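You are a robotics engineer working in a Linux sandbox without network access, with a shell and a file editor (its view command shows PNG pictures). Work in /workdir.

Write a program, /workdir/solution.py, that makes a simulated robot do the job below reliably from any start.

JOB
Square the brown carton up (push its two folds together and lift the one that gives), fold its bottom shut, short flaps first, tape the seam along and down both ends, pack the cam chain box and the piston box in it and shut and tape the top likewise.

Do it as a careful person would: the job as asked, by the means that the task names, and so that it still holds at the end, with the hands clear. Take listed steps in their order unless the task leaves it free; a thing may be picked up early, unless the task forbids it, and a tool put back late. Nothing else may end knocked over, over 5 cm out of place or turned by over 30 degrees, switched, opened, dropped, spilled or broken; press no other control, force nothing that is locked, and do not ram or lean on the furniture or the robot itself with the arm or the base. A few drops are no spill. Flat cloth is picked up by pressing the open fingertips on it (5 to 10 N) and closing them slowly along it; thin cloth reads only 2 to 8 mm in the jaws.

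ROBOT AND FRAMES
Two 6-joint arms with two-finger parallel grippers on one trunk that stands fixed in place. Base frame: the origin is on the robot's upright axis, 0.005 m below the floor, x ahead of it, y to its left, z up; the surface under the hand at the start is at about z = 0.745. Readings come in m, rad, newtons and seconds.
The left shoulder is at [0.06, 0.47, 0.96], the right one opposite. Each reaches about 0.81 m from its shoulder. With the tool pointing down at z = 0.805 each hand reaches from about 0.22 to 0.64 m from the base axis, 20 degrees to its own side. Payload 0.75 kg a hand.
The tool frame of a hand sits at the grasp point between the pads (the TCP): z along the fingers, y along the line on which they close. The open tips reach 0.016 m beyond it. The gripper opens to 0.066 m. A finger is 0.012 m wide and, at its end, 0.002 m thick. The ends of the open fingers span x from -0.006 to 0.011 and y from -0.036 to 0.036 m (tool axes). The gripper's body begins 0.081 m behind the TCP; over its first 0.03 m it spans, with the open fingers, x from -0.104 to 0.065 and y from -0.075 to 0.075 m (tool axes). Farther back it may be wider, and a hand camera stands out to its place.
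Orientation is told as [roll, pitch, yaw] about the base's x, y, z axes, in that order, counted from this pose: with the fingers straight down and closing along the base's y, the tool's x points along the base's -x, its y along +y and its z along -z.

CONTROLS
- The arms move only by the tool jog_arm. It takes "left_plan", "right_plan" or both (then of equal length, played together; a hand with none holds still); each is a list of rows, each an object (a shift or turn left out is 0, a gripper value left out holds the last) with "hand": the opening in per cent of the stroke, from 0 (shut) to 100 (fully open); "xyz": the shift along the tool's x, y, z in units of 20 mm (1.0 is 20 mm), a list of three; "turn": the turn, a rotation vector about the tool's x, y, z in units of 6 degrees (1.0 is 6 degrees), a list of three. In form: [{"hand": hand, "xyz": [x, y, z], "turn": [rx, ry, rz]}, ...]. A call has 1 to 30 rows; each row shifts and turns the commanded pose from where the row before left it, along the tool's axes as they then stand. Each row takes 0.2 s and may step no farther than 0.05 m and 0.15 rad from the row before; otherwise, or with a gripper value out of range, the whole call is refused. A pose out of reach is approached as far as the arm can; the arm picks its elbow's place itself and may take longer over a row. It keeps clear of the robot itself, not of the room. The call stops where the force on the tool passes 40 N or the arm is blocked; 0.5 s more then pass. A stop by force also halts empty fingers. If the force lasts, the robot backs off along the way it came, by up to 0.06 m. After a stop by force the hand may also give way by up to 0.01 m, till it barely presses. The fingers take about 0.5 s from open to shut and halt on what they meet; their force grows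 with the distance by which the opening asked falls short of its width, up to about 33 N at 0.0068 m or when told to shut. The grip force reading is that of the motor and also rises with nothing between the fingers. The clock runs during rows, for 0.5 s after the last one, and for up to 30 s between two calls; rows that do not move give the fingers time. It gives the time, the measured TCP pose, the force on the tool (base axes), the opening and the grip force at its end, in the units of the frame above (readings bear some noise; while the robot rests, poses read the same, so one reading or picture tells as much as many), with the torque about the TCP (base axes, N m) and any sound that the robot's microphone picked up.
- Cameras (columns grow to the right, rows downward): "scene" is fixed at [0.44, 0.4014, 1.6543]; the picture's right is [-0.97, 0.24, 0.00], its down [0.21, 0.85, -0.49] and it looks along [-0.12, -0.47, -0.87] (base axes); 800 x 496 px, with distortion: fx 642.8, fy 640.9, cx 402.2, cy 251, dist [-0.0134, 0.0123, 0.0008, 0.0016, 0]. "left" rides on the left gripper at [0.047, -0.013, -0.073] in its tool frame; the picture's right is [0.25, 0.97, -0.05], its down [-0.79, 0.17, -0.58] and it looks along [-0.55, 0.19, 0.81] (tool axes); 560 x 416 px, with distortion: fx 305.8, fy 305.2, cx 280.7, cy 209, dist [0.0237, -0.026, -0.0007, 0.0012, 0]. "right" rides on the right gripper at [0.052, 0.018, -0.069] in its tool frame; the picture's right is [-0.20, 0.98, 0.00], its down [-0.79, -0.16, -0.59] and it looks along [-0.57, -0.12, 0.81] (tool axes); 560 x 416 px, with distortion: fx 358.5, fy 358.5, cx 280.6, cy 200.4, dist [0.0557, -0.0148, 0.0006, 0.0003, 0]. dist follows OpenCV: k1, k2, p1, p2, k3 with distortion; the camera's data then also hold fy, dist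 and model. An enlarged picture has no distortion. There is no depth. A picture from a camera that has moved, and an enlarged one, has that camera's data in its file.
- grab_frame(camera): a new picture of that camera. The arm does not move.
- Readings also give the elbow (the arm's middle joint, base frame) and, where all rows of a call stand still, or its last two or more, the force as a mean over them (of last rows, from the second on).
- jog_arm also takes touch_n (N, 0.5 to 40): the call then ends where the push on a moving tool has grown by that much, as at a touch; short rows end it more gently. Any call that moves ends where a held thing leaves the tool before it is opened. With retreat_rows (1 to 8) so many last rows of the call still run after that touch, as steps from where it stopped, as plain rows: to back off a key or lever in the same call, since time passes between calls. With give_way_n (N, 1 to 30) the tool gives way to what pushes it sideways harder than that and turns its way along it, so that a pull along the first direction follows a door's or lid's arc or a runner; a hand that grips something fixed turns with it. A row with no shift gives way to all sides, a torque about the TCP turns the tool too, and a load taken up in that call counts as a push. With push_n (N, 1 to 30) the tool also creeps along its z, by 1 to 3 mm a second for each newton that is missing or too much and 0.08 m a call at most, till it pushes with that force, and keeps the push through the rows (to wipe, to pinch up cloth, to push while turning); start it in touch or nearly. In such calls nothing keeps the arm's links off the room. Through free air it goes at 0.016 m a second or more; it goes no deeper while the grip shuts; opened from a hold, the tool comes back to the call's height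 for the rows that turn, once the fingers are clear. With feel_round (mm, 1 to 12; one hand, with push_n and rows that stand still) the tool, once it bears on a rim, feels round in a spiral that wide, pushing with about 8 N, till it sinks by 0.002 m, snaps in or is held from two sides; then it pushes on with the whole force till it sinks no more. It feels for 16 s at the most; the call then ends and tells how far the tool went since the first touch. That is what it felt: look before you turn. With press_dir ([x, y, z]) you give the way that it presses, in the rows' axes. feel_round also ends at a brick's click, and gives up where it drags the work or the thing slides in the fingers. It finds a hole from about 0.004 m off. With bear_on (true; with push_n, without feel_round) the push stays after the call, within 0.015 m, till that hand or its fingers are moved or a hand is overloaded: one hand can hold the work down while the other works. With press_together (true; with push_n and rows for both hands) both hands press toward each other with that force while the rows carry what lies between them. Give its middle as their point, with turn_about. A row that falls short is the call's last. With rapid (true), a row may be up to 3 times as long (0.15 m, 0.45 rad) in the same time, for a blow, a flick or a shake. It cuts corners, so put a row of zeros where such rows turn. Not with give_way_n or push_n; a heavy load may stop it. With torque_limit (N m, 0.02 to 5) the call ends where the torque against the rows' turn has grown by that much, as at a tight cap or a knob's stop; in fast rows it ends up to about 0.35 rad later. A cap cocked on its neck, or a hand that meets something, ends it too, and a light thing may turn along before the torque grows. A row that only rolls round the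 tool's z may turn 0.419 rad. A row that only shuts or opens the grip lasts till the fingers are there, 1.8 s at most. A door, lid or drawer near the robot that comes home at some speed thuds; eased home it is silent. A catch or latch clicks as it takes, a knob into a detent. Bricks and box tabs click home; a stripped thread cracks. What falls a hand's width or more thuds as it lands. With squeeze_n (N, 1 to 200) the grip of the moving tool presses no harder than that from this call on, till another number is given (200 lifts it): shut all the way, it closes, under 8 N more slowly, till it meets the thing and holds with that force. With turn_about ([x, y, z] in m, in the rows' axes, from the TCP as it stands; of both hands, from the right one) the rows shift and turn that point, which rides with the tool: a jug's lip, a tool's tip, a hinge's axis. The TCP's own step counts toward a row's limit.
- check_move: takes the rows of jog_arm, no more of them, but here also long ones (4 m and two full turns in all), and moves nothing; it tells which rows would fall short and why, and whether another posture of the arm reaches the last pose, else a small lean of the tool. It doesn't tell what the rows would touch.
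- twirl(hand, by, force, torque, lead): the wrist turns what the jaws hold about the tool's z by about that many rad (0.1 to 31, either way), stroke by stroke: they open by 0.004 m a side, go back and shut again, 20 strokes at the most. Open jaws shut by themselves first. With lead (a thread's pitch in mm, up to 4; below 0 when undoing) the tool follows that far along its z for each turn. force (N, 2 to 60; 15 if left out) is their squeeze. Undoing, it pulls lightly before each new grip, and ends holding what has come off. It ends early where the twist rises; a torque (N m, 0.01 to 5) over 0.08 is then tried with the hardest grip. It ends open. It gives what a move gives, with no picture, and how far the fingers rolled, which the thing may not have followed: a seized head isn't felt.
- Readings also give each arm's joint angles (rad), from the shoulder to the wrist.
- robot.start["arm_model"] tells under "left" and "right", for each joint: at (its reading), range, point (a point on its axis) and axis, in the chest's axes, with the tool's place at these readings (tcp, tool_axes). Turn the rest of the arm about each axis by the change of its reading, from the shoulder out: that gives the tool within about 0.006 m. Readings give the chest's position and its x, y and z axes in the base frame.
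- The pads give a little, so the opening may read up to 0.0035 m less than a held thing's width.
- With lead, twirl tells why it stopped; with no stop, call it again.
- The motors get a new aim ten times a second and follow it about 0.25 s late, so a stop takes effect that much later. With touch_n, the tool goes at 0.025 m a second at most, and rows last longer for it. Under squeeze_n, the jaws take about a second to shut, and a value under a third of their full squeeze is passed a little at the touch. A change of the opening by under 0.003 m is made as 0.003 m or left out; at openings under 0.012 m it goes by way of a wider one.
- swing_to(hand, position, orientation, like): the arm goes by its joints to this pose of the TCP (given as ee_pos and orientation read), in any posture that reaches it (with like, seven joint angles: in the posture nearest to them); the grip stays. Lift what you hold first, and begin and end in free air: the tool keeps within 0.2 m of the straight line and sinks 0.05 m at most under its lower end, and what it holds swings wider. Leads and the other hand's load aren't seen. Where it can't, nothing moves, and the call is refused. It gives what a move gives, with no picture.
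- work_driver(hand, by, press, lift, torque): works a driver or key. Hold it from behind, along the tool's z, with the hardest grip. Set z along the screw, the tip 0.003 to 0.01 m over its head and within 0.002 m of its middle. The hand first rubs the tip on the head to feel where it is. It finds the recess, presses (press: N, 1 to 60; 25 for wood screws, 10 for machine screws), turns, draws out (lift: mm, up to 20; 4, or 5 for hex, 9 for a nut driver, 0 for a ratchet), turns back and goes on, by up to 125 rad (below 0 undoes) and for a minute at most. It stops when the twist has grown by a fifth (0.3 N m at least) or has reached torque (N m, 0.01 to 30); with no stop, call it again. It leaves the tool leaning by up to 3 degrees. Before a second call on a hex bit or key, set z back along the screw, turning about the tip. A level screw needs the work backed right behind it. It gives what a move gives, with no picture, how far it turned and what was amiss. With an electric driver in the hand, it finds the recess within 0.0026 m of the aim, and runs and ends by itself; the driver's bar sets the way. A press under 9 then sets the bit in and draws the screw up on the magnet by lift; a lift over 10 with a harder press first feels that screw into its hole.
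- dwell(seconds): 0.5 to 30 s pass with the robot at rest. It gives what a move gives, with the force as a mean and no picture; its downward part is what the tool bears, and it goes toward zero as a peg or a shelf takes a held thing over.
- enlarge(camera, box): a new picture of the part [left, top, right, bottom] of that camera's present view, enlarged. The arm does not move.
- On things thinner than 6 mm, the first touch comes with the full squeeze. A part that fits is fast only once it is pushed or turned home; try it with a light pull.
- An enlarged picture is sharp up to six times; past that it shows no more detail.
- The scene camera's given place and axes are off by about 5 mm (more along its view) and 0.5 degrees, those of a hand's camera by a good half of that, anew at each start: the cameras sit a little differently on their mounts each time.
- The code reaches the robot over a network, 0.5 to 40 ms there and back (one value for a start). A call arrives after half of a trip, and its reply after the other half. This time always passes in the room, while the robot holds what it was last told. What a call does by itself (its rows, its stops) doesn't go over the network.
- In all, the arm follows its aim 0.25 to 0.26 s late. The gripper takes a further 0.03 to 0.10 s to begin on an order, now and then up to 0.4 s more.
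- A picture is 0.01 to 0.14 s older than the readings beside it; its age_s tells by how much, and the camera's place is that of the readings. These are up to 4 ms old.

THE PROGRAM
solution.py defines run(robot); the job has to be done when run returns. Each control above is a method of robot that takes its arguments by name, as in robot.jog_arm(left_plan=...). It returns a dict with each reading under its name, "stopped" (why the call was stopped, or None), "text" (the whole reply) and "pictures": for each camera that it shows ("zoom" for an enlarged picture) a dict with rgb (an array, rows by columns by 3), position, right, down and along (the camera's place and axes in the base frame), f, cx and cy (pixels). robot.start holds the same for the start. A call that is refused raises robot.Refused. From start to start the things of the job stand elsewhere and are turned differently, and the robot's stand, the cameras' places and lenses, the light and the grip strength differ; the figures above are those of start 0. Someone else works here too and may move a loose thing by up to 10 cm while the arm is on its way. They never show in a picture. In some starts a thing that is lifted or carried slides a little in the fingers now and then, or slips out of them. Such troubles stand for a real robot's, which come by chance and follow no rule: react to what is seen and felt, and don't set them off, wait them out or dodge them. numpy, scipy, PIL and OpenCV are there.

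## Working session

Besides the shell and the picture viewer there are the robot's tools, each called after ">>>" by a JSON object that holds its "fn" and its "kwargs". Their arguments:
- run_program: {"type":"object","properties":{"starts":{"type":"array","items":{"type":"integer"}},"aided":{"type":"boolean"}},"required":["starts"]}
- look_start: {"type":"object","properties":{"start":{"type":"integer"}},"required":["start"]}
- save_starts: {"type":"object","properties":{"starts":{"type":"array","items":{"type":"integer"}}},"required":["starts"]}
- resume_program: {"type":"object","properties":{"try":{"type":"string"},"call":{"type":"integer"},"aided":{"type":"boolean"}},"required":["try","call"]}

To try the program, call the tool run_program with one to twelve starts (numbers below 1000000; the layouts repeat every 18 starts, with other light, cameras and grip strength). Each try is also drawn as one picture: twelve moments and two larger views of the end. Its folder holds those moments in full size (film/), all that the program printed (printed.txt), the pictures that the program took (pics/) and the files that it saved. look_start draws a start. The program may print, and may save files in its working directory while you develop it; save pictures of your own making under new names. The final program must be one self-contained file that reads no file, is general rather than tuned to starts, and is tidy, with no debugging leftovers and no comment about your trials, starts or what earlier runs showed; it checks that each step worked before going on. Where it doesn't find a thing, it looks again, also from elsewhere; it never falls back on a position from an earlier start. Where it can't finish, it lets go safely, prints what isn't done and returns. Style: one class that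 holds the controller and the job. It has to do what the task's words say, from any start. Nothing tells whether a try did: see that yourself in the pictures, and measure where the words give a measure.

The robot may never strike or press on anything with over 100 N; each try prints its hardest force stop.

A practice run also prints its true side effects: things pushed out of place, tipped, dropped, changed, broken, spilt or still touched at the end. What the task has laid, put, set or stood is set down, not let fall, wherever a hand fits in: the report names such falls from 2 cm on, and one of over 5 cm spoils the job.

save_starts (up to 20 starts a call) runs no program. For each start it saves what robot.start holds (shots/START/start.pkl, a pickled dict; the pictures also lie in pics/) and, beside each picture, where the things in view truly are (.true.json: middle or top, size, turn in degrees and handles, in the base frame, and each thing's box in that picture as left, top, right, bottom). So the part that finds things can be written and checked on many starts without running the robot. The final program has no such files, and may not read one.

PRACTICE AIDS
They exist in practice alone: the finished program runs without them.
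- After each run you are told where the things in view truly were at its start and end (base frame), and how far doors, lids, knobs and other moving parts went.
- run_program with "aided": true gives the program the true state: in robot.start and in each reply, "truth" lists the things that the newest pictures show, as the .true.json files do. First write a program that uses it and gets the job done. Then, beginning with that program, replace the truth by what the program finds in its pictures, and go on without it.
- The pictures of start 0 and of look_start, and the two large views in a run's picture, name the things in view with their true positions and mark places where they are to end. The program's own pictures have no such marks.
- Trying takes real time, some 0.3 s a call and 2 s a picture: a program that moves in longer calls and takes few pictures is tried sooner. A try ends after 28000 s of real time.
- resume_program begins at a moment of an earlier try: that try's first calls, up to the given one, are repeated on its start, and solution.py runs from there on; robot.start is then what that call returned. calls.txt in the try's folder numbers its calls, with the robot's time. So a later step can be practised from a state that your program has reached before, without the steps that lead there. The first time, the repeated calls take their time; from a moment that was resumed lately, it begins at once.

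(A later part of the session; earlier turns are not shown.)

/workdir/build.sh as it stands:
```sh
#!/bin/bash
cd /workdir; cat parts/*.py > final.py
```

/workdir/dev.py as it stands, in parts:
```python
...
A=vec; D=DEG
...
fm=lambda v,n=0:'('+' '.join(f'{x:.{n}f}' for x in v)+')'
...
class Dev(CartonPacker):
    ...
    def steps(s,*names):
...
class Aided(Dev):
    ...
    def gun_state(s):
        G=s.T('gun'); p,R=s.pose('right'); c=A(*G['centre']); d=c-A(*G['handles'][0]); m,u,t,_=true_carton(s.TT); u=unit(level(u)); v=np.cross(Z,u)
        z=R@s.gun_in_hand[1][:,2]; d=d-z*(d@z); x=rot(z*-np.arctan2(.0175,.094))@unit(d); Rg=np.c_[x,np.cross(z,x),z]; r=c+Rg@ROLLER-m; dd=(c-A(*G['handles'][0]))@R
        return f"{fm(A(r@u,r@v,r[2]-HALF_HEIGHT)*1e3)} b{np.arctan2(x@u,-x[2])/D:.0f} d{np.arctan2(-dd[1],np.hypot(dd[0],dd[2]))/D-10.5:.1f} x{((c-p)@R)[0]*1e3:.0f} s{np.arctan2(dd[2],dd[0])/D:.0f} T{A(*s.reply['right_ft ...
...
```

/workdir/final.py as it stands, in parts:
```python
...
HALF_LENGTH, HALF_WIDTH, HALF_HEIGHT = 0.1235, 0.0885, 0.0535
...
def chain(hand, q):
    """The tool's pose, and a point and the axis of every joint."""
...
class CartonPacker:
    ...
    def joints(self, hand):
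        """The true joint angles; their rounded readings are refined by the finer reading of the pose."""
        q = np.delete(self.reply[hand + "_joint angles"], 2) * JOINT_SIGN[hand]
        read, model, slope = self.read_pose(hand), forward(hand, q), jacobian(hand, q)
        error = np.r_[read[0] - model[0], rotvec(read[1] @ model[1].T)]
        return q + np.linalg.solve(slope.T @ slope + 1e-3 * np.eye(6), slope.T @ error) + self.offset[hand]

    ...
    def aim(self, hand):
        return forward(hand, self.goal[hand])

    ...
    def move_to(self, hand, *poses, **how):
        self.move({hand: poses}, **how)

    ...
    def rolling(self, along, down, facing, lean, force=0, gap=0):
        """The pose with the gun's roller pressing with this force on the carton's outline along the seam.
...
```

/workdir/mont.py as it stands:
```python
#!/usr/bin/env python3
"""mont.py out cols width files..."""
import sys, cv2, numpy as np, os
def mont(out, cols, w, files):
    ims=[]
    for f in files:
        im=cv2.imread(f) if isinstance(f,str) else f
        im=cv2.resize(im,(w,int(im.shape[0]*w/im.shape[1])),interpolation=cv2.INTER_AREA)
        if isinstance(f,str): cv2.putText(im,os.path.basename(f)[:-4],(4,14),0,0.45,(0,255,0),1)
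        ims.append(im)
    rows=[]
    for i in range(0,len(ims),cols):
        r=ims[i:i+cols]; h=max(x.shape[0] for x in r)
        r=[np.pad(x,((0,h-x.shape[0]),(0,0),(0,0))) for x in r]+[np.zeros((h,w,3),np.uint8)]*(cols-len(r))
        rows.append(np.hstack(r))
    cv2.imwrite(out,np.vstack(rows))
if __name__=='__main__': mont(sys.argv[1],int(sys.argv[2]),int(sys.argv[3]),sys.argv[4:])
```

```bash
cd /workdir && cat parts/30_job.py
```

```text
    # ------------------------------------------------------------------------------ the boxes
    def box_grasp(self, name, leans):
        """The left hand's way down to a box, leaning along it by the first of these angles that reaches, or None."""
        middle, rotation, half = self.blocks[name]
        tcp = level(middle) + (self.table + half[2] + 0.009) * Z
        outward = rotation[:, 0] * np.sign(rotation[:, 0] @ (tcp - SHOULDER["left"]))
        for lean, along in itertools.product(leans, (outward, -outward)):
            grasp = tcp, frame(toward(-Z, along, lean), -along)
            way = [shifted(grasp, -0.09 * grasp[1][:, 2]), grasp]
            if self.entries("left", way):
                return way
        return None

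    def pick_box(self, name, leans):
        way = self.box_grasp(name, leans)
        self.travel("left", way, grip=100)
        self.move_to("left", way[1])
        self.grip("left", 0, squeeze=10)
        half = self.blocks.pop(name)[2]
        self.held["left"] = np.array([[x, 0, 0.009, norm(half[1:])] for x in (-0.03, 0, 0.03)])
        self.move_to("left", way[0])
        return half

    def release_box(self):
        self.grip("left", 100)
        self.held["left"] = np.zeros((0, 4))

    def park_boxes(self):
        """Sets the boxes aside, out of the room that the carton and the hands need."""
        for name, ahead in (("piston box", 0.155), ("cam chain box", 0.07)):
            half = self.pick_box(name, (18, 30, 42))
            lean = np.arccos(-self.aim("left")[1][2, 2]) / DEG
            block = vec(self.bench_x + ahead, 0.24, self.table + half[2]), rot(-90 * DEG * Z), half
            down = block[0] + 0.009 * Z, frame(toward(-Z, -Y, lean), Y)
            self.travel("left", [shifted(down, 0.1 * Z), down])
            self.move_to("left", down, step=0.012)
            self.release_box()
            self.blocks[name] = block
            self.move_by("left", 0.1 * Z)

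    def pack(self, name, lean):
        """Lays a box along one side of the carton's floor, clear of where the short flaps swing.

        The gripper's body is nearly as wide as the carton, so it stays in the middle and the hand leans.
        """
        half = self.pick_box(name, (18,))
        rotation = rot(lean * DEG * self.u) @ frame(toward(-Z, self.u, 18), -self.u)
        height = 0.008 + (half[2] + 0.009) * np.cos(lean * DEG) + half[1] * abs(np.sin(lean * DEG))
        down = level(self.middle) + 0.0955 * (rotation[:, 2] @ self.v) * self.v + (self.table + height) * Z, rotation
        way = [(down[0] + 0.21 * Z - 0.02 * self.u, rot(-22 * DEG * self.v) @ rotation), shifted(down, 0.06 * Z - 0.005 * self.u), down]
        self.travel("left", way)
        self.move_to("left", *way[1:], step=0.01)
        self.release_box()
        self.move_to("left", *way[1::-1], step=0.012)

    # ------------------------------------------------------------------------------ squaring up
    def drag_flat(self):
        """Slides the flat carton under both hands' fingertips to where both can reach its folds."""
        target = vec(self.bench_x, 0.01, self.table)
        turn = wrap(-90 * DEG - heading(self.u))
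        presses = {"left": -0.095 * self.u - 0.04 * self.v + 0.006 * Z, "right": 0.17 * self.u + 0.012 * Z}
        ways = {}
        for hand, press in presses.items():
            points = [self.middle + (target - self.middle) * t + rot(Z * turn * t * t) @ press for t in np.linspace(0, 1, 7)]
            points = [points[0] + 0.07 * Z, *points, points[-1] + 0.07 * Z]
            outward = unit(level(points[0] - SHOULDER[hand]))
            for lean in (15, 30, 45, 55):
                ways[hand] = [tip_at(point, frame(toward(-Z, outward, lean), -outward)) for point in points]
                if self.entries(hand, ways[hand]):
                    break
            self.travel(hand, ways[hand], grip=0)
        self.move({hand: way[1:2] for hand, way in ways.items()}, step=0.008)
        self.press_down(HANDS, 0.004)
        deeper = {hand: self.aim(hand)[0] - ways[hand][1][0] for hand in HANDS}
        self.move({hand: [shifted(pose, deeper[hand]) for pose in ways[hand][2:]] for hand in HANDS}, step=0.008)
        self.place_carton(target, -Y, "flat")

    def open_folds(self):
        """Pushes the two folds together and lifts the right one along its arc till the walls stand upright."""
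        floor, u, v = self.middle, self.u, self.v
        rotation = {hand: frame(toward(-Z, SIDE[hand] * u, 45), -v) for hand in HANDS}

        def left_fold(gap, height):
            return tip_at(floor - (LONG_WALL / 2 + gap) * u + height * Z, rotation["left"])

        def right_fold(angle, push):
            diagonal = LONG_WALL * u + SHORT_WALL * toward(u, Z, angle)
            return tip_at(floor - LONG_WALL / 2 * u + diagonal - push * unit(diagonal) + 0.005 * Z, rotation["right"])

        beside = {"left": left_fold(0.018, 0.0035), "right": right_fold(2, -0.02)}
        self.travel("left", [shifted(beside["left"], 0.07 * Z), beside["left"]], grip=0)
        self.travel("right", [shifted(beside["right"], 0.07 * Z), beside["right"], right_fold(90, 0.01)], grip=0)
        self.move({hand: [shifted(beside[hand], 0.01 * (Z - SIDE[hand] * u))] for hand in HANDS}, step=0.01)
        self.move({"left": [beside["left"], left_fold(-0.005, 0.0035)], "right": [beside["right"], right_fold(2, 0)]}, step=0.004)
        push = 0.006
        for angle in (2, 2, 3, 4, 5, 7, 10, 14, 20, 30):  # pushes hard, but short of the arms' force stop
            self.move_to("right", right_fold(angle, push), step=0.004)
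            spare = 28 - max(map(self.force, HANDS))
            push = min(push + np.clip(spare / 2000, -0.004, 0.005), np.interp(angle, (10, 30), (0.028, 0.015)))
        self.move_to("right", *[right_fold(angle, 0.01) for angle in (45, 60, 75, 90)], step=0.008)
        self.place_carton(floor + HALF_WIDTH * Z, u, "lying")

    def set_creases(self):
        """Leans the walls well past upright, so that they do not spring back flat."""
        floor, u, v = self.middle - HALF_WIDTH * Z, self.u, self.v

        def on_top(angle, press):
            return tip_at(floor - 0.06 * u + SHORT_WALL * toward(u, Z, angle) + (0.007 - press) * Z, frame(toward(-Z, u, 37), -v))

        self.move_by("left", 0.05 * Z - 0.04 * u)
        self.travel("left", [on_top(94, -0.04), on_top(94, 0), on_top(130, 0)])
        self.move_to("left", on_top(94, 0.005), step=0.008)
        self.move_by("right", -0.06 * self.aim("right")[1][:, 2], step=0.01)
        self.move_to("left", *[on_top(angle, 0.004) for angle in (105, 115, 123, 130)], step=0.008)
        self.dwell(3)
        self.move_to("left", *[on_top(angle, 0.003) for angle in (123, 115, 105, 92)], step=0.008)
        self.move_by("left", 0.05 * Z, step=0.008)

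    # ------------------------------------------------------------------------------ turning the carton
    def work_place(self):
        """Where the carton is shut, and its heading: askew, so that each hand has a side and an end to itself."""
        return vec(self.bench_x, np.interp(self.bench_x, BENCH_X, (-0.055, -0.05)), 0), np.interp(self.bench_x, BENCH_X, (-51.5, -46.5)) * DEG

    def turn_place(self):
        return vec(self.bench_x + 0.015, 0, 0), -90 * DEG

    def clamp_and_move(self, clamp, stations, force):
        """Takes the carton's ends between the open hands, which squares it, goes through the stations and lets go.

        clamp(hand, station) gives the pose in which the hand touches its end and the way that it presses.
        """
        ways = {}
        for hand in ("right", "left"):
            touches = [clamp(hand, station) for station in stations]
            (first, inward), (last, back) = touches[0], touches[-1]
            ways[hand] = [shifted(first, 0.03 * Z - 0.035 * inward), shifted(first, -0.02 * inward), first,
                          *[pressing(hand, pose, force * direction) for pose, direction in touches],
                          last, shifted(last, -0.012 * back), shifted(last, 0.045 * Z - 0.035 * back)]
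            self.travel(hand, ways[hand], grip=100)
        self.move({hand: way[1:4] for hand, way in ways.items()}, step=0.005)
        self.move({hand: way[4:-3] for hand, way in ways.items()}, step=0.008, turn=0.08)
        self.move({hand: way[-3:] for hand, way in ways.items()}, step=0.006)

    def shift_carton(self, place, yaw):
        """Slides the carton to this place and heading, with two opposite corners caught between the open fingers."""

        def clamp(hand, station):
            share, lift = station
            axes = rot(Z * (heading(self.u) + share * wrap(yaw - heading(self.u))))
            inward, aside = SIDE[hand] * axes[:, 0], SIDE[hand] * axes[:, 1]
            corner = self.middle + share * level(place - self.middle) - HALF_LENGTH * inward + HALF_WIDTH * aside
            rotation = frame(toward(toward(inward, aside, -25), -Z, 36), -Z)
            return tip_at(corner + 0.011 * inward - 0.028 * aside + (0.03 + lift) * Z, rotation), toward(inward, aside, -25)

        self.clamp_and_move(clamp, [(0, 0), *[(share, 0.006) for share in np.linspace(0, 1, 7)], (1, 0)], force=4)
        self.place_carton(level(place) + self.middle[2] * Z, rot(Z * yaw) @ X)

    def quarter_turn(self, posture):
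        """Rolls the carton about its length between the open hands: what faced the robot comes to face up."""
        rolls = (0, 90) if posture == "lying" else (-90, 0)  # the hands are level when the carton stands
        held = {"bottom up": vec(0, 0, 0.008), "lying": vec(0, -0.008, -0.01), "top up": vec(0, -0.028, 0.008)}[posture]
        axes, end = rot(Z * heading(self.u)), self.turn_place()[0] + (self.table + MIDDLE_HEIGHT[posture]) * Z

        def clamp(hand, station):
            share, lifted = station
            point = self.middle + share * (end - self.middle) + axes @ rot(-X * share * 90 * DEG) @ held
            point = level(point) + (self.table + 0.2) * Z if lifted else point
            inward, roll = SIDE[hand] * self.u, np.interp(share, (0, 1), rolls)
            return tip_at(point - inward * HALF_LENGTH, rot(-self.u * roll * DEG) @ frame(toward(inward, -Z, 6), -Z)), inward

        self.clamp_and_move(clamp, [(0, False), *[(share, True) for share in np.linspace(0, 1, 10)], (1, False)], force=8)
        self.place_carton(end, self.u, posture)

    # ------------------------------------------------------------------------------ flaps
    def on_flap(self, inward, hinge, angle, radius, rotation):
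        """The pose with the fingertips on the outside of a flap that is folded by this angle."""
        return tip_at(self.middle + hinge + radius * toward(Z, inward, angle) + 0.003 * toward(-inward, Z, angle), rotation)

    def on_lid(self, along, across, height, rotation):
        return tip_at(self.middle + along * self.u + across * self.v + (HALF_HEIGHT + height) * Z, rotation)

    def fold_short_flaps(self):
        """Folds both at once, so that the pushes cancel, and far past level, since card springs back."""

        def push(hand, angle, radius=0.05):
            inward = SIDE[hand] * self.u
            rotation = frame(toward(inward, -Z, np.interp(angle, (0, 150), (60, 78))), -self.u)
            return self.on_flap(inward, 0.047 * Z - 0.1215 * inward, angle, radius, rotation)

        ways = {hand: [push(hand, -30, 0.06)] + [push(hand, angle) for angle in np.linspace(0, 150, 12)] for hand in HANDS}
        for hand in HANDS:
            self.travel(hand, ways[hand], grip=100)
        self.move(ways, step=0.007)
        self.dwell(25)
        self.move({hand: way[-2:5:-1] + [shifted(way[6], 0.07 * Z), shifted(way[6], 0.1 * Z + 0.06 * level(SHOULDER[hand] - self.middle))]
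                   for hand, way in ways.items()}, step=0.01)

    def fold_long_flaps(self):
        """Folds both at once and leaves the left hand holding them down, a finger on each."""
        u, v = self.u, self.v
        rotation = {"left": frame(0.45 * u - 0.5 * v - 0.75 * Z, -Z), "right": frame(toward(v, -Z, 38), -Z)}
        along = {"left": -0.01, "right": 0.005}
        ways = {hand: [self.on_flap(-SIDE[hand] * v, 0.05 * Z + SIDE[hand] * 0.087 * v + along[hand] * u, angle, 0.06, rotation[hand])
                       for angle in (-35, *np.linspace(-10, 91, 8))] for hand in HANDS}
        self.travel("left", ways["left"], grip=0)
        self.travel("right", ways["right"], grip=100)
        self.move(ways, step=0.007)
        self.dwell(25)
        astride = frame(toward(-Z, toward(u, -v, 25), 45), -Z)
        self.move_to("left", *ways["left"][-2:3:-1], step=0.01)
        self.move_to("left", self.on_lid(-0.085, 0.04, 0.09, astride))
        self.move_to("left", self.on_lid(-0.085, 0.015, 0.075, astride), grip=100, step=0.005)
        self.move_to("left", self.on_lid(-0.085, 0, 0.03, astride), self.on_lid(-0.085, 0, -0.018, astride), step=0.006)
        self.move_by("right", 0.05 * Z - 0.03 * v + 0.02 * u)
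        self.shut.add(self.posture)
        self.place_carton(self.middle, u)

    # ------------------------------------------------------------------------------ tape
    def gun_rotation(self, ahead, lean):
        """The hand's rotation with the gun nose down, its handle leaning so many degrees ahead."""
        return frame(np.cross(Z, ahead), toward(-Z, -ahead, lean)) @ self.gun_in_hand[1].T

    def take_gun(self):
        """Takes the gun by its handle and stands it up on its nose; lifted level it would turn in the jaws."""
        middle, axes, _ = self.blocks["gun"]
        tcp = middle + axes @ GUN_GRIP
        aside = unit(level(tcp - SHOULDER["right"])) * (8 * DEG + self.offset["right"][3])  # spares the forearm's stop
        grasp = tcp, rot(aside) @ axes @ GUN_IN_TOOL
        inside = (rot(Y * (aside @ axes[:, 1])) @ GUN_IN_TOOL).T
        self.gun_in_hand = -inside @ GUN_GRIP, inside
        toe = inside @ (GUN_TOE - GUN_GRIP)
        pivot = level(tcp + grasp[1] @ toe) + (self.table + 0.002) * Z
        upright = pivot, self.gun_rotation(rot(Z * 130 * DEG) @ unit(level(pivot - SHOULDER["right"])), 35)
        way = [grasp] + [(pivot - rotation @ toe, rotation) for _, rotation in between(grasp, upright, 10)]
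        self.travel("right", [shifted(grasp, 0.08 * Z), *way], grip=80, wrist=-1)
        self.move_to("right", grasp)
        self.grip("right", 0)
        self.gun_way = way
        self.gun_home = self.blocks.pop("gun")
        self.move_to("right", *way[1:])
        self.load["right"] = 0.26, inside @ (0.02 * X - GUN_GRIP)
        cover = [(ROLL, 0.06), (ROLLER, 0.03), (vec(0.09, -0.03, 0), 0.035), (GUN_GRIP - 0.05 * X, 0.025), (GUN_GRIP - 0.09 * X, 0.025)]
        self.held["right"] = np.array([[*inside @ (place - GUN_GRIP), radius] for place, radius in cover])
        self.move_by("right", 0.08 * Z)

    def put_gun_back(self):
        way = self.gun_way[::-1]
        self.travel("right", [shifted(way[0], 0.08 * Z), *way], wrist=-1)
        self.move_to("right", way[0], step=0.01)
        self.load["right"], self.held["right"] = (0, np.zeros(3)), np.zeros((0, 4))
        self.move_to("right", *way[1:])
        self.grip("right", 80)
        self.gun_way, self.blocks["gun"] = None, self.gun_home
        self.move_by("right", 0.08 * Z)

    def rolling(self, along, down, facing, lean, force=0, gap=0):
        """The pose with the gun's roller pressing with this force on the carton's outline along the seam.

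        The point lies so far along u from the middle and down from the lid. The surface there faces so many
        degrees from up toward -u, the way that the gun goes. The aim allows for how the arm and the grip give.
        """
        normal = toward(Z, -self.u, facing)
        bank = 0.14 * max(facing, 0) * DEG if self.posture == "top up" else 0  # lifts the gripper clear of the deck
        roller = self.middle + along * self.u + (HALF_HEIGHT - down) * Z + (ROLLER_RADIUS + gap) * normal + bank * (0.01 - down) * self.v
        rotation = rot(-bank * self.u) @ self.gun_rotation(-self.u, lean)
        point = self.gun_in_hand[0] + self.gun_in_hand[1] @ ROLLER
        pitch = self.gun_pitch - np.cross(rotation @ point, force * normal - 1.4 * Z) @ self.v / GRIP_STIFFNESS
        position, rotation = pressing("right", (roller - rotation @ point, rotation), -force * normal, point)
        return position, rotation @ rot(pitch * Z)

    def pried(self):
        """The angle by which the handle has twisted the jaws open."""
        return np.interp(self.opening("right") - self.handle_width, (0.0002, 0.0009, 0.004), (0, 5.5, 15.5)) * DEG

    def lay_tape(self, start, end, facing, lean, force):
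        """Rolls the tape on from one (along, down) to another.

        The tape is heard as it first sticks and with every 2 cm; where it is not, the roller presses harder.
        """

        def press():
            self.gun_pitch = self.pried() * (-1 if facing > 0 else 1)
            self.move_to("right", self.rolling(*point, facing, lean + np.sign(facing) * force, force), step=0.004, turn=0.03)

        most, heard = force + 9, ""
        for index, point in enumerate(np.linspace(start, end, max(int(norm(np.subtract(end, start)) / 0.03), 1) + 1)):
            self.sounds = ""
            press()
            while "rip" not in self.sounds and force < most and self.pried() < 12 * DEG:
                force += 1
                press()
            if index == 0:
                force += 1
                press()
            heard += self.sounds
            if "snap" in heard:
                raise RuntimeError("the tape tore")
        if "rip" not in heard:
            raise RuntimeError("the tape does not stick")

    def tape_seam(self):
        """Runs the tape up the far end, along the seam and down the near end, and cuts it there."""
        u, v, end, rolling = self.u, self.v, HALF_LENGTH, self.rolling
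        # On the ends the gun lies as flat as the room allows: the grip can then press it hardest.
        far, near = np.interp(self.bench_x, BENCH_X, (-37, -49)), np.interp(self.middle[2], (0.783, 0.85), (56, 72))
        self.gun_pitch, self.handle_width = 0, self.opening("right")
        self.travel("right", [rolling(0.09, 0, 0, 0, gap=0.035), rolling(end, 0.04, -90, far, gap=0.012), rolling(0, 0, 0, 0),
                              rolling(-end, 0.045, 90, near, gap=0.012)], wrist=-1)
        self.find_roller()
        self.move_to("right", rolling(end, 0, -60, -30, gap=0.03), rolling(end, 0.04, -90, far, gap=0.012), step=0.012)
        self.lay_tape((end, 0.04), (end, 0.008), -90, far, 2)
        self.move_to("right", rolling(end, 0.006, -90, far, gap=0.004), rolling(end, 0, -45, -28, gap=0.009),
                     rolling(end, 0, 0, 0, gap=0.009), step=0.008)
        self.gun_pitch = self.pried()
        self.move_to("right", rolling(end - 0.012, 0, 0, 5, gap=0.008), step=0.008)
        self.lay_tape((end - 0.012, 0), (0.01, 0), 0, 5, 5)
        beside = frame(0.55 * u - 0.55 * v - 0.63 * Z, -Z)
        self.move_by("left", 0.05 * Z)
        self.move_to("left", shifted(self.aim("left"), 0.11 * v - 0.02 * u), self.on_lid(-0.04, 0.12, 0.035, beside), grip=0)
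        self.lay_tape((-0.02, 0), (-0.055, 0), 0, 8, 5)
        self.move_to("left", self.on_lid(0.04, 0.066, 0.025, beside))
        self.move_to("left", self.on_lid(0.04, 0.066, -0.018, beside), step=0.006)
        self.lay_tape((-0.085, 0), (0.011 - end, 0), 0, 10, 5)
        self.move_to("right", rolling(0.01 - end, 0, 0, 10, gap=0.006), rolling(-end, 0, 30, 30, gap=0.014),
                     rolling(-end, 0, 70, 45, gap=0.012), rolling(-end, 0.012, 90, near - 8, gap=0.008), step=0.008)
        self.lay_tape((-end, 0.015), (-end, 0.045), 90, near, 3)
        self.move_to("right", rolling(-end, 0.04, 90, near - 4, gap=0.012), turn=0.05)
        self.gun_pitch = -self.pried()
        self.move_to("right", rolling(-end, 0.045, 90, 42, gap=0.006), turn=0.05)
        for lean in range(40, 24, -3):
            self.gun_pitch = -self.pried()
            self.move_to("right", rolling(-end, 0.045, 90, lean, 3), step=0.004, turn=0.03)
            if "snap" in self.sounds:
                break
        self.gun_pitch = 0
        self.move_to("right", rolling(-end, 0.045, 90, lean, gap=0.025), rolling(-end, 0, 70, 30, gap=0.06), step=0.008)
        self.move_by("left", 0.05 * Z)
```

```bash
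cd /workdir && cat dev.py && cat full.py && cat dry.py && cat ed.py && cat last.py && cat /tmp/sol.py && cat solution.py
```

```text
"""Dev subclass: truth, logs, resume."""
import sys,os,glob,pickle,traceback,copy,time
from final import *
import final
np.set_printoptions(precision=4,suppress=True,linewidth=200)
A=vec; D=DEG
OFF={14:{'left':A(5.8,0,-3.2,-5.1,-4.7,-14.7),'right':A(17.4,.1,-4.9,-52.5,-4.4,-25.4)},
     5:{'left':A(17.7,-5.8,-.6,-39.5,7.2,-33.8),'right':A(10.6,-4.4,-5.6,-32.6,14.3,-3.1)},
     12:{'left':A(-10,19,-4,27.3,8.8,-34.9),'right':A(16.4,15.4,-.3,-60.1,14.5,-13.2)}}
fm=lambda v,n=0:'('+' '.join(f'{x:.{n}f}' for x in v)+')'
def loadall(f):
    f=open(f,'rb'); o=[]
    while True:
        try: o.append(pickle.load(f))
        except EOFError: return o
def true_carton(TT):
    L,Rr=TT['brown carton left wall'],TT['brown carton right wall']; l,r=A(*L['centre']),A(*Rr['centre'])
    return (l+r)/2,unit(r-l),-unit(A(*L['axis'])),min(L['time'],Rr['time'])
class Dev(CartonPacker):
    def __init__(s,robot):
        sys.stdout=open('log.txt','w',buffering=1); s.DRY='dry' in os.getcwd(); s.start=int(os.getcwd().split('start')[-1]); s.TT={}; s.n=0; s.low={}
        if robot.start['time_s']==0:
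            super().__init__(robot); s.take_reply(dict(robot.start,text='')); s.fresh=True
        else:
            for d in sorted(glob.glob(f'/workdir/runs/*start{s.start}/marks.pkl'))[::-1]:
                m=[t for t in loadall(d) if abs(robot.start['time_s']-t['reply']['time_s'])<1.5 and max(abs(A(*robot.start[h+'_ee_pos'])-t['reply'][h+'_ee_pos']).max() for h in HANDS)<.006]
                if m: dry=s.DRY; super().__init__(robot); s.__dict__.update(m[-1]); s.DRY=dry; s.fresh=False; s.n=0; print('from',d.split('/')[-2]); break
            else: raise KeyError('no state')
        if s.DRY: robot.c=s
    def take_reply(s,r):
        super().take_reply(r); s.note(r); s.snd+=''.join(l for l in r['text'].splitlines() if 'heard' in l)
        if s.DRY: s.sounds+='rip'
    def note(s,r):
        for t in r.get('truth',[]): s.TT[t['name']]=dict(t,time=s.reply['time_s'])
    def T(s,name):
        for n,t in s.TT.items():
            if n.endswith(name): return t
    def mark(s,tag):
        s.dwell(.5); low=' '.join(f'{k}:{v*1e3:.0f}' for k,v in s.low.items() if v<.012); s.low={}
        pickle.dump({k:({a:b for a,b in v.items() if a!='pictures'} if k=='reply' else v) for k,v in s.__dict__.items() if k!='robot'},open('marks.pkl','ab'))
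        print('MARK',tag,f"@{s.reply['time_s']}@",s.state(),low and 'LOW '+low)
    def state(s):
        if s.DRY or 'brown carton right wall' not in s.TT or 'brown carton left wall' not in s.TT: return ''
        now=s.reply['time_s']-.01; g=lambda n:(lambda t:f"{t['now']:.0f}"+'?'*(t['time']<now) if t else '-')(s.TT.get('brown carton '+n))
        m,u,t,tm=true_carton(s.TT)
        return f"w{g('left wall')} "+' '.join(k[0]+'['+' '.join(g(f'{n} {k} flap') for n in ('left','right','front','back'))+']' for k in ('bottom','top'))+f" {fm(m*1e3)}{heading(u)/D:.0f} t{fm(t,2)}"+'?'*(tm<now)
    def change(s):
        import re
        a=re.findall(r'w\S+|.\[.*?\]|t?\(.*?\)\S*',s.state().replace('?','').replace('-0 ','0 ').replace('-0]','0]').replace('-0.00','0.00')); o=[x for x in a if x not in getattr(s,'was',[])]; s.was=a; return ' '.join(o)
    def show(s,tag='',hands=HANDS):
        snd=s.snd.replace('heard:','').replace(' ','').replace('rip','r').replace(',',''); s.snd=''
        if not s.DRY: print(' ',tag,' '.join(h[0]+fm(s.lag(h)@np.c_[s.u,s.v,Z]*1e3)+f'{s.force(h):.0f}N' for h in hands),s.change(),snd)
    prev={}; verbose=inmove=False; snd=''
    def play(s,paths,grip=None):
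        for st in zip(*paths.values()):
            q=dict(s.goal,**dict(zip(paths,st)))
            for h in paths if s.DRY else ():
                dq=q[h]-s.prev.get(h,q[h]); s.prev[h]=q[h]; (tcp,R),pts,ax=chain(h,q[h]); G=weight_torque(h,q[h])+jacobian(h,q[h]).T@A(0,0,-9.81*s.load[h][0],0,0,0)
                tau=np.clip(dq/.001,-1,1)*(A(.4,1.3,1.25,.1,.3,.1)+.19*abs(G))*(1-.22*np.sign(dq*G)); k=f'{h[0]}.F'+'tm'[s.inmove]
                if dq[2]<0 or q[h][2]>1.3: s.low[k]=min(s.low.get(k,9),(40-norm(np.linalg.solve(np.hstack([np.cross(ax,pts[3]-pts),ax])[:3,:3],tau[:3])))/1e3)
                if s.inmove: s.low[h[0]+'.q5']=min(s.low.get(h[0]+'.q5',9),abs(q[h][4])/D/1e3)
                for k,g in zip([*s.blocks,'arm','fore','column'],s.clearances(h,q[h],s.arm_balls(OTHER[h],q[OTHER[h]]))):
                    if k not in ('carton','clutter'): k=h[0]+'.'+k.split()[0]; s.low[k]=min(s.low.get(k,9),g)
        super().play(paths,grip)
    def move(s,ways,**kw):
        s.inmove=True; super().move(ways,**kw); s.inmove=False
        if s.verbose and not(isinstance(s,Fine) and list(ways)==['right'] and s.load['right'][0]):
            f=[f for f in traceback.extract_stack() if not f.name.startswith('move')][-1]; f.name[:4] in ('pick','park') or s.show(f'{f.lineno}',tuple(ways))
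    def press_down(s,*a,**k):
        if not s.DRY: super().press_down(*a,**k)
    def travel(s,h,way,**kw):
        if s.DRY and not s.entries(h,way):
            for p in way[::1+len(way)//12]: sys.stderr.write(f"{fm(p[0]*1e3)} {norm(p[0]-.2*p[1][:,2]-SHOULDER[h]):.3f} {' '.join(fm(q[3:]/D) for q in inverse(h,p))}\n")
        def chk(t):
            if s.DRY and 'carton' in s.blocks: k=h[0]+'.carton'+t; s.low[k]=min(s.low.get(k,9),block_distance(s.arm_balls(h,s.goal[h]),s.blocks['carton']).min())
        chk('0'); super().travel(h,way,**kw); chk('1')
    def pic(s,cam,name,at=None,size=None):
        r=s.robot.grab_frame(camera=cam); c=r['pictures'][cam]; s.note(r)
        if at is not None:
            import lib
            u=lib.project(c,at); w=min(size*c['f']/((at-c['position'])@c['along'])/2,399); hh=w*.62; u=np.clip(u,[w,hh],[800-w,496-hh])
            c=s.robot.enlarge(camera=cam,box=[int(u[0]-w),int(u[1]-hh),int(u[0]+w),int(u[1]+hh)])['pictures']['zoom']
        cv2.imwrite(f'v{s.n:02d}_{name}.png',c['rgb'][...,::-1]); s.n+=1
    def picc(s,n): s.pic('scene',n,s.middle,.5)
    done=()
    def steps(s,*names):
        names=[n if isinstance(n,tuple) else (n,) for n in names]
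        if s.done: names=names[[i for i,n in enumerate(names) if n[0]==s.done[-1]][s.done.count(s.done[-1])-1]+1:]
        for n,*a in names:
            try: getattr(s,n)(*a)
            except RuntimeError as e:
                if s.DRY: raise
                print('FAIL',n,e,[f.lineno for f in traceback.extract_tb(e.__traceback__)][1:]); s.show(); s.pic('scene','fail'); s.pic('left','l'); s.pic('right','r'); return False
            if not n.startswith(('find','pic')): s.done+=(n,); s.mark(n)
        return True
class Aided(Dev):
    def block(s,t): return A(*t['centre']),rot(Z*t['yaw']*D),A(*t['size'])/2
    def survey(s,x=.38):
        s.offset={h:OFF.get(s.start,{h:np.zeros(6)})[h]*1e-3 for h in HANDS}; s.anchor()
        s.table=s.T('piston box')['foot_top_z'][0]; s.bench_x=x
        s.blocks['table']=A(.6,0,s.table-.05),np.eye(3),A(.5,1.2,.05)
        for n in (*BOXES,'gun','leaflet'):
            if s.T(n): s.blocks[n]=s.block(s.T(n))
        t=s.T('brown carton'); s.place_carton(A(*t['centre'][:2],s.table),rot(Z*t['yaw']*D)@X,'flat')
    def find_carton(s,posture=None):
        posture=posture or s.posture; s.place_carton(s.middle,s.u,posture)
        if s.DRY: return
        m,u,t,_=true_carton(s.TT)
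        if posture=='flat': u=np.cross(t,Z); m=level(A(*s.T('left wall')['centre'])+.035*u)+s.table*Z
        s.place_carton(m,unit(level(u)),posture)
    def find_box(s,n):
        if not s.DRY: s.blocks[n]=s.block(s.T(n))
    def find_gun(s): s.find_box('gun')
    def true_grasp(s):
        G=s.T('gun'); p,R=s.pose('right'); g=(A(*G['centre'])-p)@R; d=g-(A(*G['handles'][0])-p)@R; x=unit(d*A(1,0,1))
        print('   grasp',fm(g*1e3),round(np.arctan2(x[2],x[0])/D,1),round(d[1]*1e3,1),'STALE'*(G['time']<s.reply['time_s']-.01))
        return g,np.column_stack([x,-Y,np.cross(x,-Y)])
    def find_roller(s):
        if not s.DRY: s.pic('left','roller'); s.gun_in_hand=s.true_grasp()
    def gun_state(s):
        G=s.T('gun'); p,R=s.pose('right'); c=A(*G['centre']); d=c-A(*G['handles'][0]); m,u,t,_=true_carton(s.TT); u=unit(level(u)); v=np.cross(Z,u)
        z=R@s.gun_in_hand[1][:,2]; d=d-z*(d@z); x=rot(z*-np.arctan2(.0175,.094))@unit(d); Rg=np.c_[x,np.cross(z,x),z]; r=c+Rg@ROLLER-m; dd=(c-A(*G['handles'][0]))@R
        return f"{fm(A(r@u,r@v,r[2]-HALF_HEIGHT)*1e3)} b{np.arctan2(x@u,-x[2])/D:.0f} d{np.arctan2(-dd[1],np.hypot(dd[0],dd[2]))/D-10.5:.1f} x{((c-p)@R)[0]*1e3:.0f} s{np.arctan2(dd[2],dd[0])/D:.0f} T{A(*s.reply['right_ft_torque'])@R[:,2]:.2f} o{s.opening('right')*1e3:.1f}"
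    def to_work(s): s.shift_carton(*s.work_place())
    def to_turn(s): s.shift_carton(*s.turn_place())
    def picn(s,n):
        s.travel('left',[s.on_lid(-.165,.0,-.02,frame(toward(s.u,-Z,60),-Z))],grip=100); s.pic('left',n)
        if not s.DRY: pickle.dump((s.robot.grab_frame(camera='left'),s.joints('left'),s.read_pose('left'),s.TT),open(n+'.pkl','wb'))
FC='find_carton'
SHUT=[FC,'fold_long_flaps',FC,'find_gun','take_gun','tape_seam','put_gun_back']
S_OPEN=['drag_flat',(FC,'flat'),'open_folds','set_creases']
S_BOT=[(FC,'lying'),('quarter_turn','bottom up'),FC,'fold_short_flaps',FC,'to_work',*SHUT,('picc','taped'),('picn','near')]
S_FLIP=[FC,'to_turn',FC,('quarter_turn','lying'),('picc','lying'),FC,('quarter_turn','top up'),FC,'to_work']
S_TOP=[FC,('pack','cam chain box',20),('pack','piston box',-16),('picc','packed'),FC,'fold_short_flaps',*SHUT,('picc','end'),('picn','near2')]
class Fine(Aided):
    """splits the moves of the stroke"""
    chunk=30; pics=999; k=0
    def play(s,paths,grip=None):
        if s.DRY or not s.inmove or list(paths)!=['right'] or not any(f.name=='tape_seam' for f in traceback.extract_stack()): return super().play(paths,grip)
        P=paths['right']
        for i in range(0,len(P),s.chunk):
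            super().play({'right':P[i:i+s.chunk]},grip); s.k+=1
            print('  ',s.k,s.gun_state(),end=''); s.show('',('right',))
            if s.k%s.pics==0: s.pic('scene',f'k{s.k}',s.middle+.07*Z,.5)
import sys; sys.path.insert(0,'/workdir')
from dev import *
def run(robot):
    c=Aided(robot); c.verbose=True; x=float(os.environ.get('BX',.38))
    c.steps(('survey',x),'park_boxes',*S_OPEN,*S_BOT,*S_FLIP,*S_TOP)
"""python3 dry.py RUN CALL | START : kinematic dry run of solution.py (reach, path and clearance only)."""
import sys,os,runpy,shutil
sys.path.insert(0,'/workdir'); os.system('/workdir/build.sh')
from dev import *
if len(sys.argv)>2:
    d=glob.glob(f'/workdir/runs/{sys.argv[1]}*')[0]; n=int(d.split('start')[-1])
    t=[float(l.split()[1]) for l in open(d+'/calls.txt') if l.split()[0]==sys.argv[2]][0]
    st=[x['reply'] for x in loadall(d+'/marks.pkl') if abs(x['reply']['time_s']-t)<.06][-1]
else: n=int(sys.argv[1]); st=None
S=pickle.load(open(f'/workdir/shots/{n%18}/start.pkl','rb'))
if st is None:
    from tab import truth
    st=dict(S,truth=list(truth(n%18).values()))
class Robot:
    Refused=KeyError; start=dict(st,pictures=S['pictures']); t=st['time_s']; op={h:st[h+'_opening'] for h in HANDS}
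    def __getattr__(s,name):
        def f(**kw):
            r=dict(st); s.t+=1; r['time_s']=s.t; r['stopped']=None; r['text']=''; c=s.c; r['pictures']=dict(S['pictures'])
            for h in HANDS:
                q=c.goal[h]-c.offset[h]; p,R=forward(h,q); r[h+'_ee_pos']=p.tolist(); r[h+'_orientation']=Rotation.from_matrix(R@TOOL_DOWN).as_euler('xyz').tolist()
                r[h+'_joint angles']=np.insert(q*JOINT_SIGN[h],2,0).tolist()
                for row in kw.get(h+'_plan',[]): s.op[h]=row.get('hand',s.op[h]/.00066)*.00066
                r[h+'_opening']=s.op[h]
            r['pictures']['zoom']=r['pictures'].get(kw.get('camera'))
            return r
        return f
w=f'/tmp/dry_start{n}'; shutil.rmtree(w,ignore_errors=True); os.makedirs(w); os.chdir(w); out=sys.stdout
try: runpy.run_path('/workdir/solution.py')['run'](Robot()); os.system("grep LOW log.txt | sed 's/@.*LOW//;s/MARK//' | tr '\n' ';'"); print('dry ok',file=out)
except Exception: print(''.join(l for l in traceback.format_exc().splitlines(True)[3:] if not l.startswith('    ')),file=out); os.system('tail -1 log.txt'); sys.exit(1)
"""from ed import rep: exact, unique replacement in parts/*.py or dev.py"""
import glob,re
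def rep(a,b,files=None):
    F=[f for f in files or glob.glob('/workdir/parts/*.py')+['/workdir/dev.py'] if a in open(f).read()]
    assert len(F)==1 and open(F[0]).read().count(a)==1,(F,a[:60])
    s=open(F[0]).read(); open(F[0],'w').write(s.replace(a,b))
def redef(name,text):
    """replace the def of that name (function or method) in parts by text"""
    for f in glob.glob('/workdir/parts/*.py'):
        s=open(f).read(); m=re.search(r'^( *)def '+name+r'\(.*\n(?:\n*\1 .*\n)*',s,re.M)
        if m: open(f,'w').write(s[:m.start()]+(text.strip('\n')+'\n' if text else '')+s[m.end()+(0 if text else 1 if m[1] else 2):]); return
    raise KeyError(name)
"""last.py [run] [cols] [width]: logs of the last run(s), marks turned into call numbers, and a montage of the saved pictures"""
import sys,glob,re,os
from mont import mont
a=sys.argv[1:]; R=sorted(glob.glob('/workdir/runs/*'))
key=a.pop(0) if a and len(a[0])>=3 else os.path.basename(R[-1])[:3]
F=[]
for d in [r for r in R if os.path.basename(r)==key] or [r for r in R if os.path.basename(r).startswith(key)]:
    C=[(float(l.split()[1]),l.split()[0]) for l in open(d+'/calls.txt') if 'dwell' in l]
    print('==',os.path.basename(d))
    print(re.sub(r'@([\d.]+)@',lambda m:'#'+min(C,key=lambda c:abs(c[0]-float(m[1])))[1],open(d+'/log.txt').read()).replace('MARK ','').replace('-0.00','0').replace('0.00','0').replace('1.00','1'),end='')
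    F+=sorted(glob.glob(d+'/v*.png'))
if F: mont('/workdir/view/a.png',int(a[0]) if a else 3,int(a[1]) if a[1:] else 500,F)
import sys; sys.path.insert(0,'/workdir')
from dev import *
def run(robot):
    c=Fine(robot); c.verbose=True
    c.steps(*S_BOT,*S_FLIP,*S_TOP)
import sys; sys.path.insert(0,'/workdir')
from dev import *
class T(Aided):
    def lay_tape(s,start,end,facing,lean,force):
        super().lay_tape(start,end,facing,lean,force)
        if facing==90 and not s.DRY: s.mark('laid'); s.single=True
    single=False; k=0
    def play(s,paths,grip=None):
        if not s.single or s.k>26: return super().play(paths,grip)
        zig=final.by_turns; P=list(zig([s.goal['right'],*paths['right']])); final.by_turns=lambda p:p[1:]
        for q in P:
            dq=q-s.goal['right']; super().play({'right':[q]}); s.k+=1
            if s.k<=26: print(s.k,fm(dq[1:3]*1e3),fm(A(*s.reply['right_wrist_force'])),fm((s.joints('right')-q)[1:3]*1e3),*s.gun_state().split()[:5],s.snd); s.snd=''
        final.by_turns=zig; s.verbose=True
def run(robot):
    c=T(robot)
    c.steps(*S_BOT,*S_FLIP,*S_TOP)
```

```bash
cd /workdir && cat feas.py && cat tab.py && ls runs | tail -8 && ls runs/063_start14 && tail -30 runs/063_start14/log.txt
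```

```text
"""kinematic margins of the steps at a work pose"""
from dev import *
from tab import truth
S=pickle.load(open('/workdir/shots/0/start.pkl','rb'))
def slab(t):
    c=A(*t['centre']); R=rot(Z*t['yaw']*D); n=R[:,1]*np.sign(R[0,1]); L,W,H=t['size']; up=unit(n*W/2+H*Z)
    return c-n*W/4,np.c_[np.cross(n,Z),up,np.cross(np.cross(n,Z),up)],A(L/2,np.hypot(W/2,H)/2,.002)
class Rb: start=S
class F(CartonPacker):
    def __init__(s,z0,place):
        super().__init__(Rb); s.table=z0; s.place=place; s.op={h:.066 for h in HANDS}; s.bench_x=min(place[0],.4); s.rec=[]; s.sounds='rip'
    def work_place(s): return A(*s.place[:2],0),s.place[2]*D
    def opening(s,h): return s.op[h]
    def joints(s,h): return s.goal[h] if hasattr(s,'goal') else super().joints(h)
    def grip(s,h,p,squeeze=0): s.op[h]=p*.00066
    def dwell(s,t): pass
    def find_roller(s): pass
    def play(s,paths,grip=None):
        s.sounds='rip'
        for h,P in paths.items():
            if grip is not None: s.grip(h,grip)
            s.goal[h]=P[-1]; s.rec+=[(h,q,s.arm_balls(h,q)) for q in P[::-3]]
    def move(s,ways,step=0,turn=0,grip=None): super().move(ways,.02,.1,grip)
    def travel(s,h,way,grip=None,wrist=0):
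        o=[q for q in s.entries(h,way) if q[4]*wrist>=0]
        if not o: raise RuntimeError(h)
        s.play({h:[min(o,key=lambda q:abs(q[3:]).sum())]},grip)
    def test(s,name,*a,extra=()):
        s.rec=[]
        try: getattr(s,name)(*a)
        except RuntimeError as e: return f'{name[:9]} X{str(e)[:1]}'
        reach=max(norm(chain(h,q)[1][3]-SHOULDER[h]) for h,q,_ in s.rec); jm=min(min((q-JOINT_LOW)[[0,1,3,4,5]].min(),(JOINT_HIGH-q).min()) for h,q,_ in s.rec)/D
        B=np.vstack([b for *_,b in s.rec]); d=block_distance(B,DECK).min()*1e3; q5=min(abs(q[4]) for h,q,_ in s.rec)/D
        o=f' r{reach*1e3:.0f}'*int(reach>.585)+f' j{jm:.0f}'*int(jm<9)+f' d{d:.0f}'*int(d<10)+f' s{q5:.0f}'*int(q5<10)
        for k,b in extra:
            g=block_distance(B,b).min()*1e3; o+=f' L{k}:{g:.0f}'*int(g<15)
        return o and name[:9]+o
LF=[(i,slab([t for n,t in truth(i).items() if 'leaflet' in n][0])) for i in range(18) if any('leaflet' in n for n in truth(i))]
def check(place,z0=.735):
    s=F(z0,place); m,yaw=s.work_place(); u=rot(Z*yaw)@X; o=[]
    T=lambda *a:o.append(s.test(*a,extra=LF))
    for posture,h in (('bottom up',FLAP_REACH),('top up',HALF_HEIGHT)):
        o.append(posture[0].upper()+':')
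        s.place_carton(A(s.bench_x+.015,-.01,z0+HALF_WIDTH),-Y,'lying'); T('quarter_turn',posture)
        if posture=='top up':
            s.pick_box=lambda n,l:BOXES[n]/2
            T('pack','cam chain box',20); T('pack','piston box',-16)
        T('fold_short_flaps'); T('shift_carton',m,yaw); s.place_carton(m+(z0+h)*Z,u,posture); T('fold_long_flaps')
        s.gun_in_hand=-GUN_IN_TOOL@GUN_GRIP,GUN_IN_TOOL; s.op['right']=.022
        s.held['right']=np.array([[*GUN_IN_TOOL@(p-GUN_GRIP),r] for p,r in [*[(ROLL+rot(Z*a)@A(.05,0,z),.004) for a in np.arange(0,6.3,.4) for z in (-.026,.026)],(GUN_GRIP-.09*X,.022)]])
        T('tape_seam'); s.held['right']=np.zeros((0,4))
        if posture=='bottom up': T('shift_carton',*s.turn_place()); T('quarter_turn','lying')
    print(place,' '.join(filter(None,o)))
import json,pickle,sys
def truth(i):
    T={}
    for c in ('scene','left','right'):
        for t in json.load(open(f'/workdir/shots/{i}/pics/000_{c}.true.json'))['things']: T[t['name']]=t
    return T
if __name__=='__main__':
  for i in map(int,sys.argv[1:]):
    T=truth(i)
    s=pickle.load(open(f'shots/{i}/start.pkl','rb'))
    def f(n):
        for k,t in T.items():
            if k.endswith(n): return f"{k[:6]} {t.get('centre',t.get('top'))} {t['yaw']}".replace(', ',',')
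    print(i,i%18,f('inside'),f('tape gun'),f('chain box'),f('piston box'),s['pictures']['scene']['position'].round(2))
056_start14
057_start14
058_start14
059_start14
060_start14
061_start14
062_start14
063_start14
calls.txt
film
film.png
log.txt
marks.pkl
pics
printed.txt
solution.py
v00_roller.png
v01_fail.png
v02_l.png
v03_r.png
  769 r(0 0 2)13N (380 -33 800)-50 
  742 r(6 -1 1)7N  r
  742 r(6 -2 3)11N  
  742 r(5 -1 -1)24N  r
  771 r(-2 1 -1)16N  
  774 r(-2 1 -2)18N  
  742 r(-3 0 17)13N  r
  742 r(-3 0 20)10N  
  742 r(0 2 20)14N t[92 91 90 90] r
  742 r(0 3 20)13N  rr
  742 r(1 3 20)15N  rr
  777 l(-1 -1 2)8N  
  778 l(-1 4 -1)17N  
  742 r(1 2 17)14N  r
  742 r(1 2 20)12N  
  742 r(0 2 21)14N  r
  780 l(-1 2 -0)20N  
  781 l(5 -1 21)17N  
  742 r(0 1 17)14N  rr
  742 r(-1 1 21)10N  
  742 r(-0 2 22)15N  r
  783 r(-4 -0 -1)29N  
  742 r(-7 -1 2)28N  
  742 r(-8 -2 2)22N  
  742 r(-9 -3 4)26N  r
  742 r(-11 -4 3)26N t[92 90 90 90] 
  742 r(-12 -7 1)8N  rr
MARK laid @867.2@ w88 b[90? 90? 90? 90?] t[92 90 90 90] (380 -33 800)-50 t(-0.00 -0.00 1.00) 
FAIL tape_seam a move was stopped (stopped in row 27 (right hand): the force on the tool passed its limit at 40 N (the readings are from after the stop); the commanded pose is now the measured one) [786, 366, 66, 363, 9, 64, 330]
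   l(0 -0 0)5N r(-0 -0 -0)9N  
```

```bash
cd /workdir && cat > solution.py <<'E'
import sys; sys.path.insert(0,'/workdir')
from dev import *
class T(Aided):
    def play(s,paths,grip=None):
        zig=final.by_turns; P=list(zig([s.goal['right'],*paths['right']])); final.by_turns=lambda p:p[1:]
        for q in P:
            dq=q-s.goal['right']
            if abs(dq).max()<1e-5: continue
            super().play({'right':[q]}); s.k+=1
            (tcp,R),pts,ax=chain('right',q); F=A(*s.reply['right_wrist_force']); tau=np.cross(ax,pts[3]-pts)[:3]@F
            if not s.DRY: print(s.k,fm(dq[:3]*1e3),fm(F),fm(tau,1),fm((s.joints('right')-q)[:3]*1e3),*s.gun_state().split()[:5],s.snd); s.snd=''
        final.by_turns=zig
    def go(s):
        s.k=0; s.verbose=False; end=HALF_LENGTH; near=np.interp(s.middle[2],(0.783,0.85),(56,72))
        print(fm(s.goal['right']/D),near,s.gun_pitch/D,chain('right',s.goal['right'])[1][3],s.aim('right')[0])
        s.move_to("right", s.rolling(-end, 0.04, 90, near - 4, gap=0.012), turn=0.05)
def run(robot):
    c=T(robot); c.done=()
    c.steps('go')
E
python3 dry.py 063 302
```

```text
dry ok
```

>>> {"fn": "resume_program", "kwargs": {"try": "063_start14", "call": 302, "aided": true}}

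```text
start 14: the program ran to its end; ended at 877 s after 15 calls; force stops 1, the hardest at 40 N; side effects: parts carton front top is still touched; carton gun is still touched; picture: runs/064_start14/film.png
truly, at the start (base frame, m): brown carton middle [0.39, -0.14, 0.749], turned -87.0 degrees; cam chain box middle [0.37, 0.198, 0.761], turned -102.0 degrees; brown carton inside top [0.346, -0.142, 0.836], turned -87.0 degrees; piston box middle [0.479, 0.224, 0.773], turned -32.0 degrees; brown carton left wall middle [0.389, -0.105, 0.756], turned to 2.0 degrees (shut 90.0, open 0.0); brown carton left bottom flap middle [0.299, -0.109, 0.756], turned to 0.0 degrees (shut 90.0, open 0.0); brown carton front bottom flap middle [0.297, -0.145, 0.749], turned to 0.0 degrees (shut 90.0, open 0.0); brown carton left top flap middle [0.479, -0.101, 0.756], turned to 0.0 degrees (shut 90.0, open 0.0); brown carton front top flap middle [0.484, -0.136, 0.749], turned to 0.0 degrees (shut 90.0, open 0.0); brown carton back wall middle [0.398, -0.31, 0.759], turned to 178.0 degrees (shut 90.0, open 0.0); brown carton back bottom flap middle [0.305, -0.314, 0.759], turned to 0.0 degrees (shut 90.0, open 0.0); brown carton back top flap middle [0.492, -0.306, 0.759], turned to 0.0 degrees (shut 90.0, open 0.0); brown carton right wall middle [0.4, -0.345, 0.752], turned to 2.0 degrees (shut 90.0, open 0.0); brown carton right bottom flap middle [0.31, -0.349, 0.752], turned to -0.0 degrees (shut 90.0, open 0.0); brown carton right top flap middle [0.49, -0.341, 0.752], turned to -0.0 degrees (shut 90.0, open 0.0); red tape gun middle [0.438, -0.503, 0.776], turned -14.0 degrees
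truly, at the end (base frame, m): brown carton middle [0.445, 0.025, 0.8], turned -51.0 degrees; brown carton front top flap middle [0.411, -0.002, 0.85], turned to 90.3 degrees (shut 90.0, open 0.0); red tape gun middle [0.248, 0.169, 0.895], turned -54.0 degrees; brown carton right top flap middle [0.428, -0.094, 0.846], turned to 90.5 degrees (shut 90.0, open 0.0); brown carton back top flap middle [0.348, -0.063, 0.85], turned to 90.2 degrees (shut 90.0, open 0.0); brown carton right wall middle [0.457, -0.127, 0.8], turned to 87.8 degrees (shut 90.0, open 0.0); brown carton left top flap middle [0.331, 0.029, 0.845], turned to 92.0 degrees (shut 90.0, open 0.0); brown carton back wall middle [0.315, -0.09, 0.8], turned to 92.2 degrees (shut 90.0, open 0.0); brown carton left wall middle [0.302, 0.061, 0.8], turned to 87.8 degrees (shut 90.0, open 0.0); carton leaflet middle [0.775, -0.204, 0.88], turned -101.0 degrees
truly, parts that move: brown carton left wall turns from 90 (shut) to 0 (open) degrees: 2 at the start, 2 to 87.8 on the way, 87.8 at the end; brown carton left bottom flap turns from 90 (shut) to 0 (open) degrees: 0 at the start, 0 to 0 on the way, 0 at the end; brown carton front bottom flap turns from 90 (shut) to 0 (open) degrees: 0 at the start, 0 to 0 on the way, 0 at the end; brown carton left top flap turns from 90 (shut) to 0 (open) degrees: 0 at the start, 0 to 92 on the way, 92 at the end; brown carton front top flap turns from 90 (shut) to 0 (open) degrees: 0 at the start, 0 to 90.3 on the way, 90.3 at the end; brown carton back wall turns from 90 (shut) to 0 (open) degrees: 178 at the start, 92.2 to 178 on the way, 92.2 at the end; brown carton back bottom flap turns from 90 (shut) to 0 (open) degrees: 0 at the start, 0 to 0 on the way,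 0 at the end; brown carton back top flap turns from 90 (shut) to 0 (open) degrees: 0 at the start, 0 to 90.3 on the way, 90.2 at the end
```

```bash
cd /workdir && python3 last.py
```

```text
== 064_start14
from 063_start14
(89 58 53 90 -52 -148) 60.05970149253732 -4.714285714285704 [0.067  0.0958 0.9565] [0.2253 0.2087 0.9112]
1 (0 -2 -2) (-3 25 -14) (2.1 7.8 1.1) (16 8 -23) (-136 -2 -46) b65 d-8.0 
2 (1 -16 0) (-1 25 -17) (0.5 10.0 2.3) (7 25 -26) (-137 -2 -53) b64 d-7.9 
3 (0 2 2) (0 9 -2) (0.0 1.5 -0.3) (7 23 -19) (-136 -4 -56) b64 d-7.6 
4 (0 0 5) (-2 14 -3) (1.3 1.8 -0.6) (8 24 -12) (-137 -7 -64) b63 d-8.4 
5 (0 -2 -2) (1 0 -14) (-0.5 8.1 4.0) (5 24 -33) (-136 -1 -52) b64 d-7.5 
6 (1 -16 0) (-0 26 -19) (0.4 10.9 2.6) (4 38 -35) (-141 -2 -56) b62 d-7.8 
7 (0 2 2) (-0 11 -3) (0.3 2.0 -0.2) (4 37 -27) (-140 -4 -61) b62 d-7.8 
8 (0 0 4) (-1 6 -3) (0.6 1.7 0.1) (4 38 -28) (-140 -5 -63) b62 d-8.0 
9 (0 -2 -2) (-0 10 -19) (0.3 10.6 4.2) (4 39 -30) (-140 -5 -61) b62 d-7.8 
FAIL go a move was stopped (stopped in row 1 (right hand): the force on the tool passed its limit at 40 N (the readings are from after the stop); the commanded pose is now the measured one) [16, 366, 66, 363, 9, 64, 330]
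   l(-0 -0 0)6N r(-0 0 1)10N  
```

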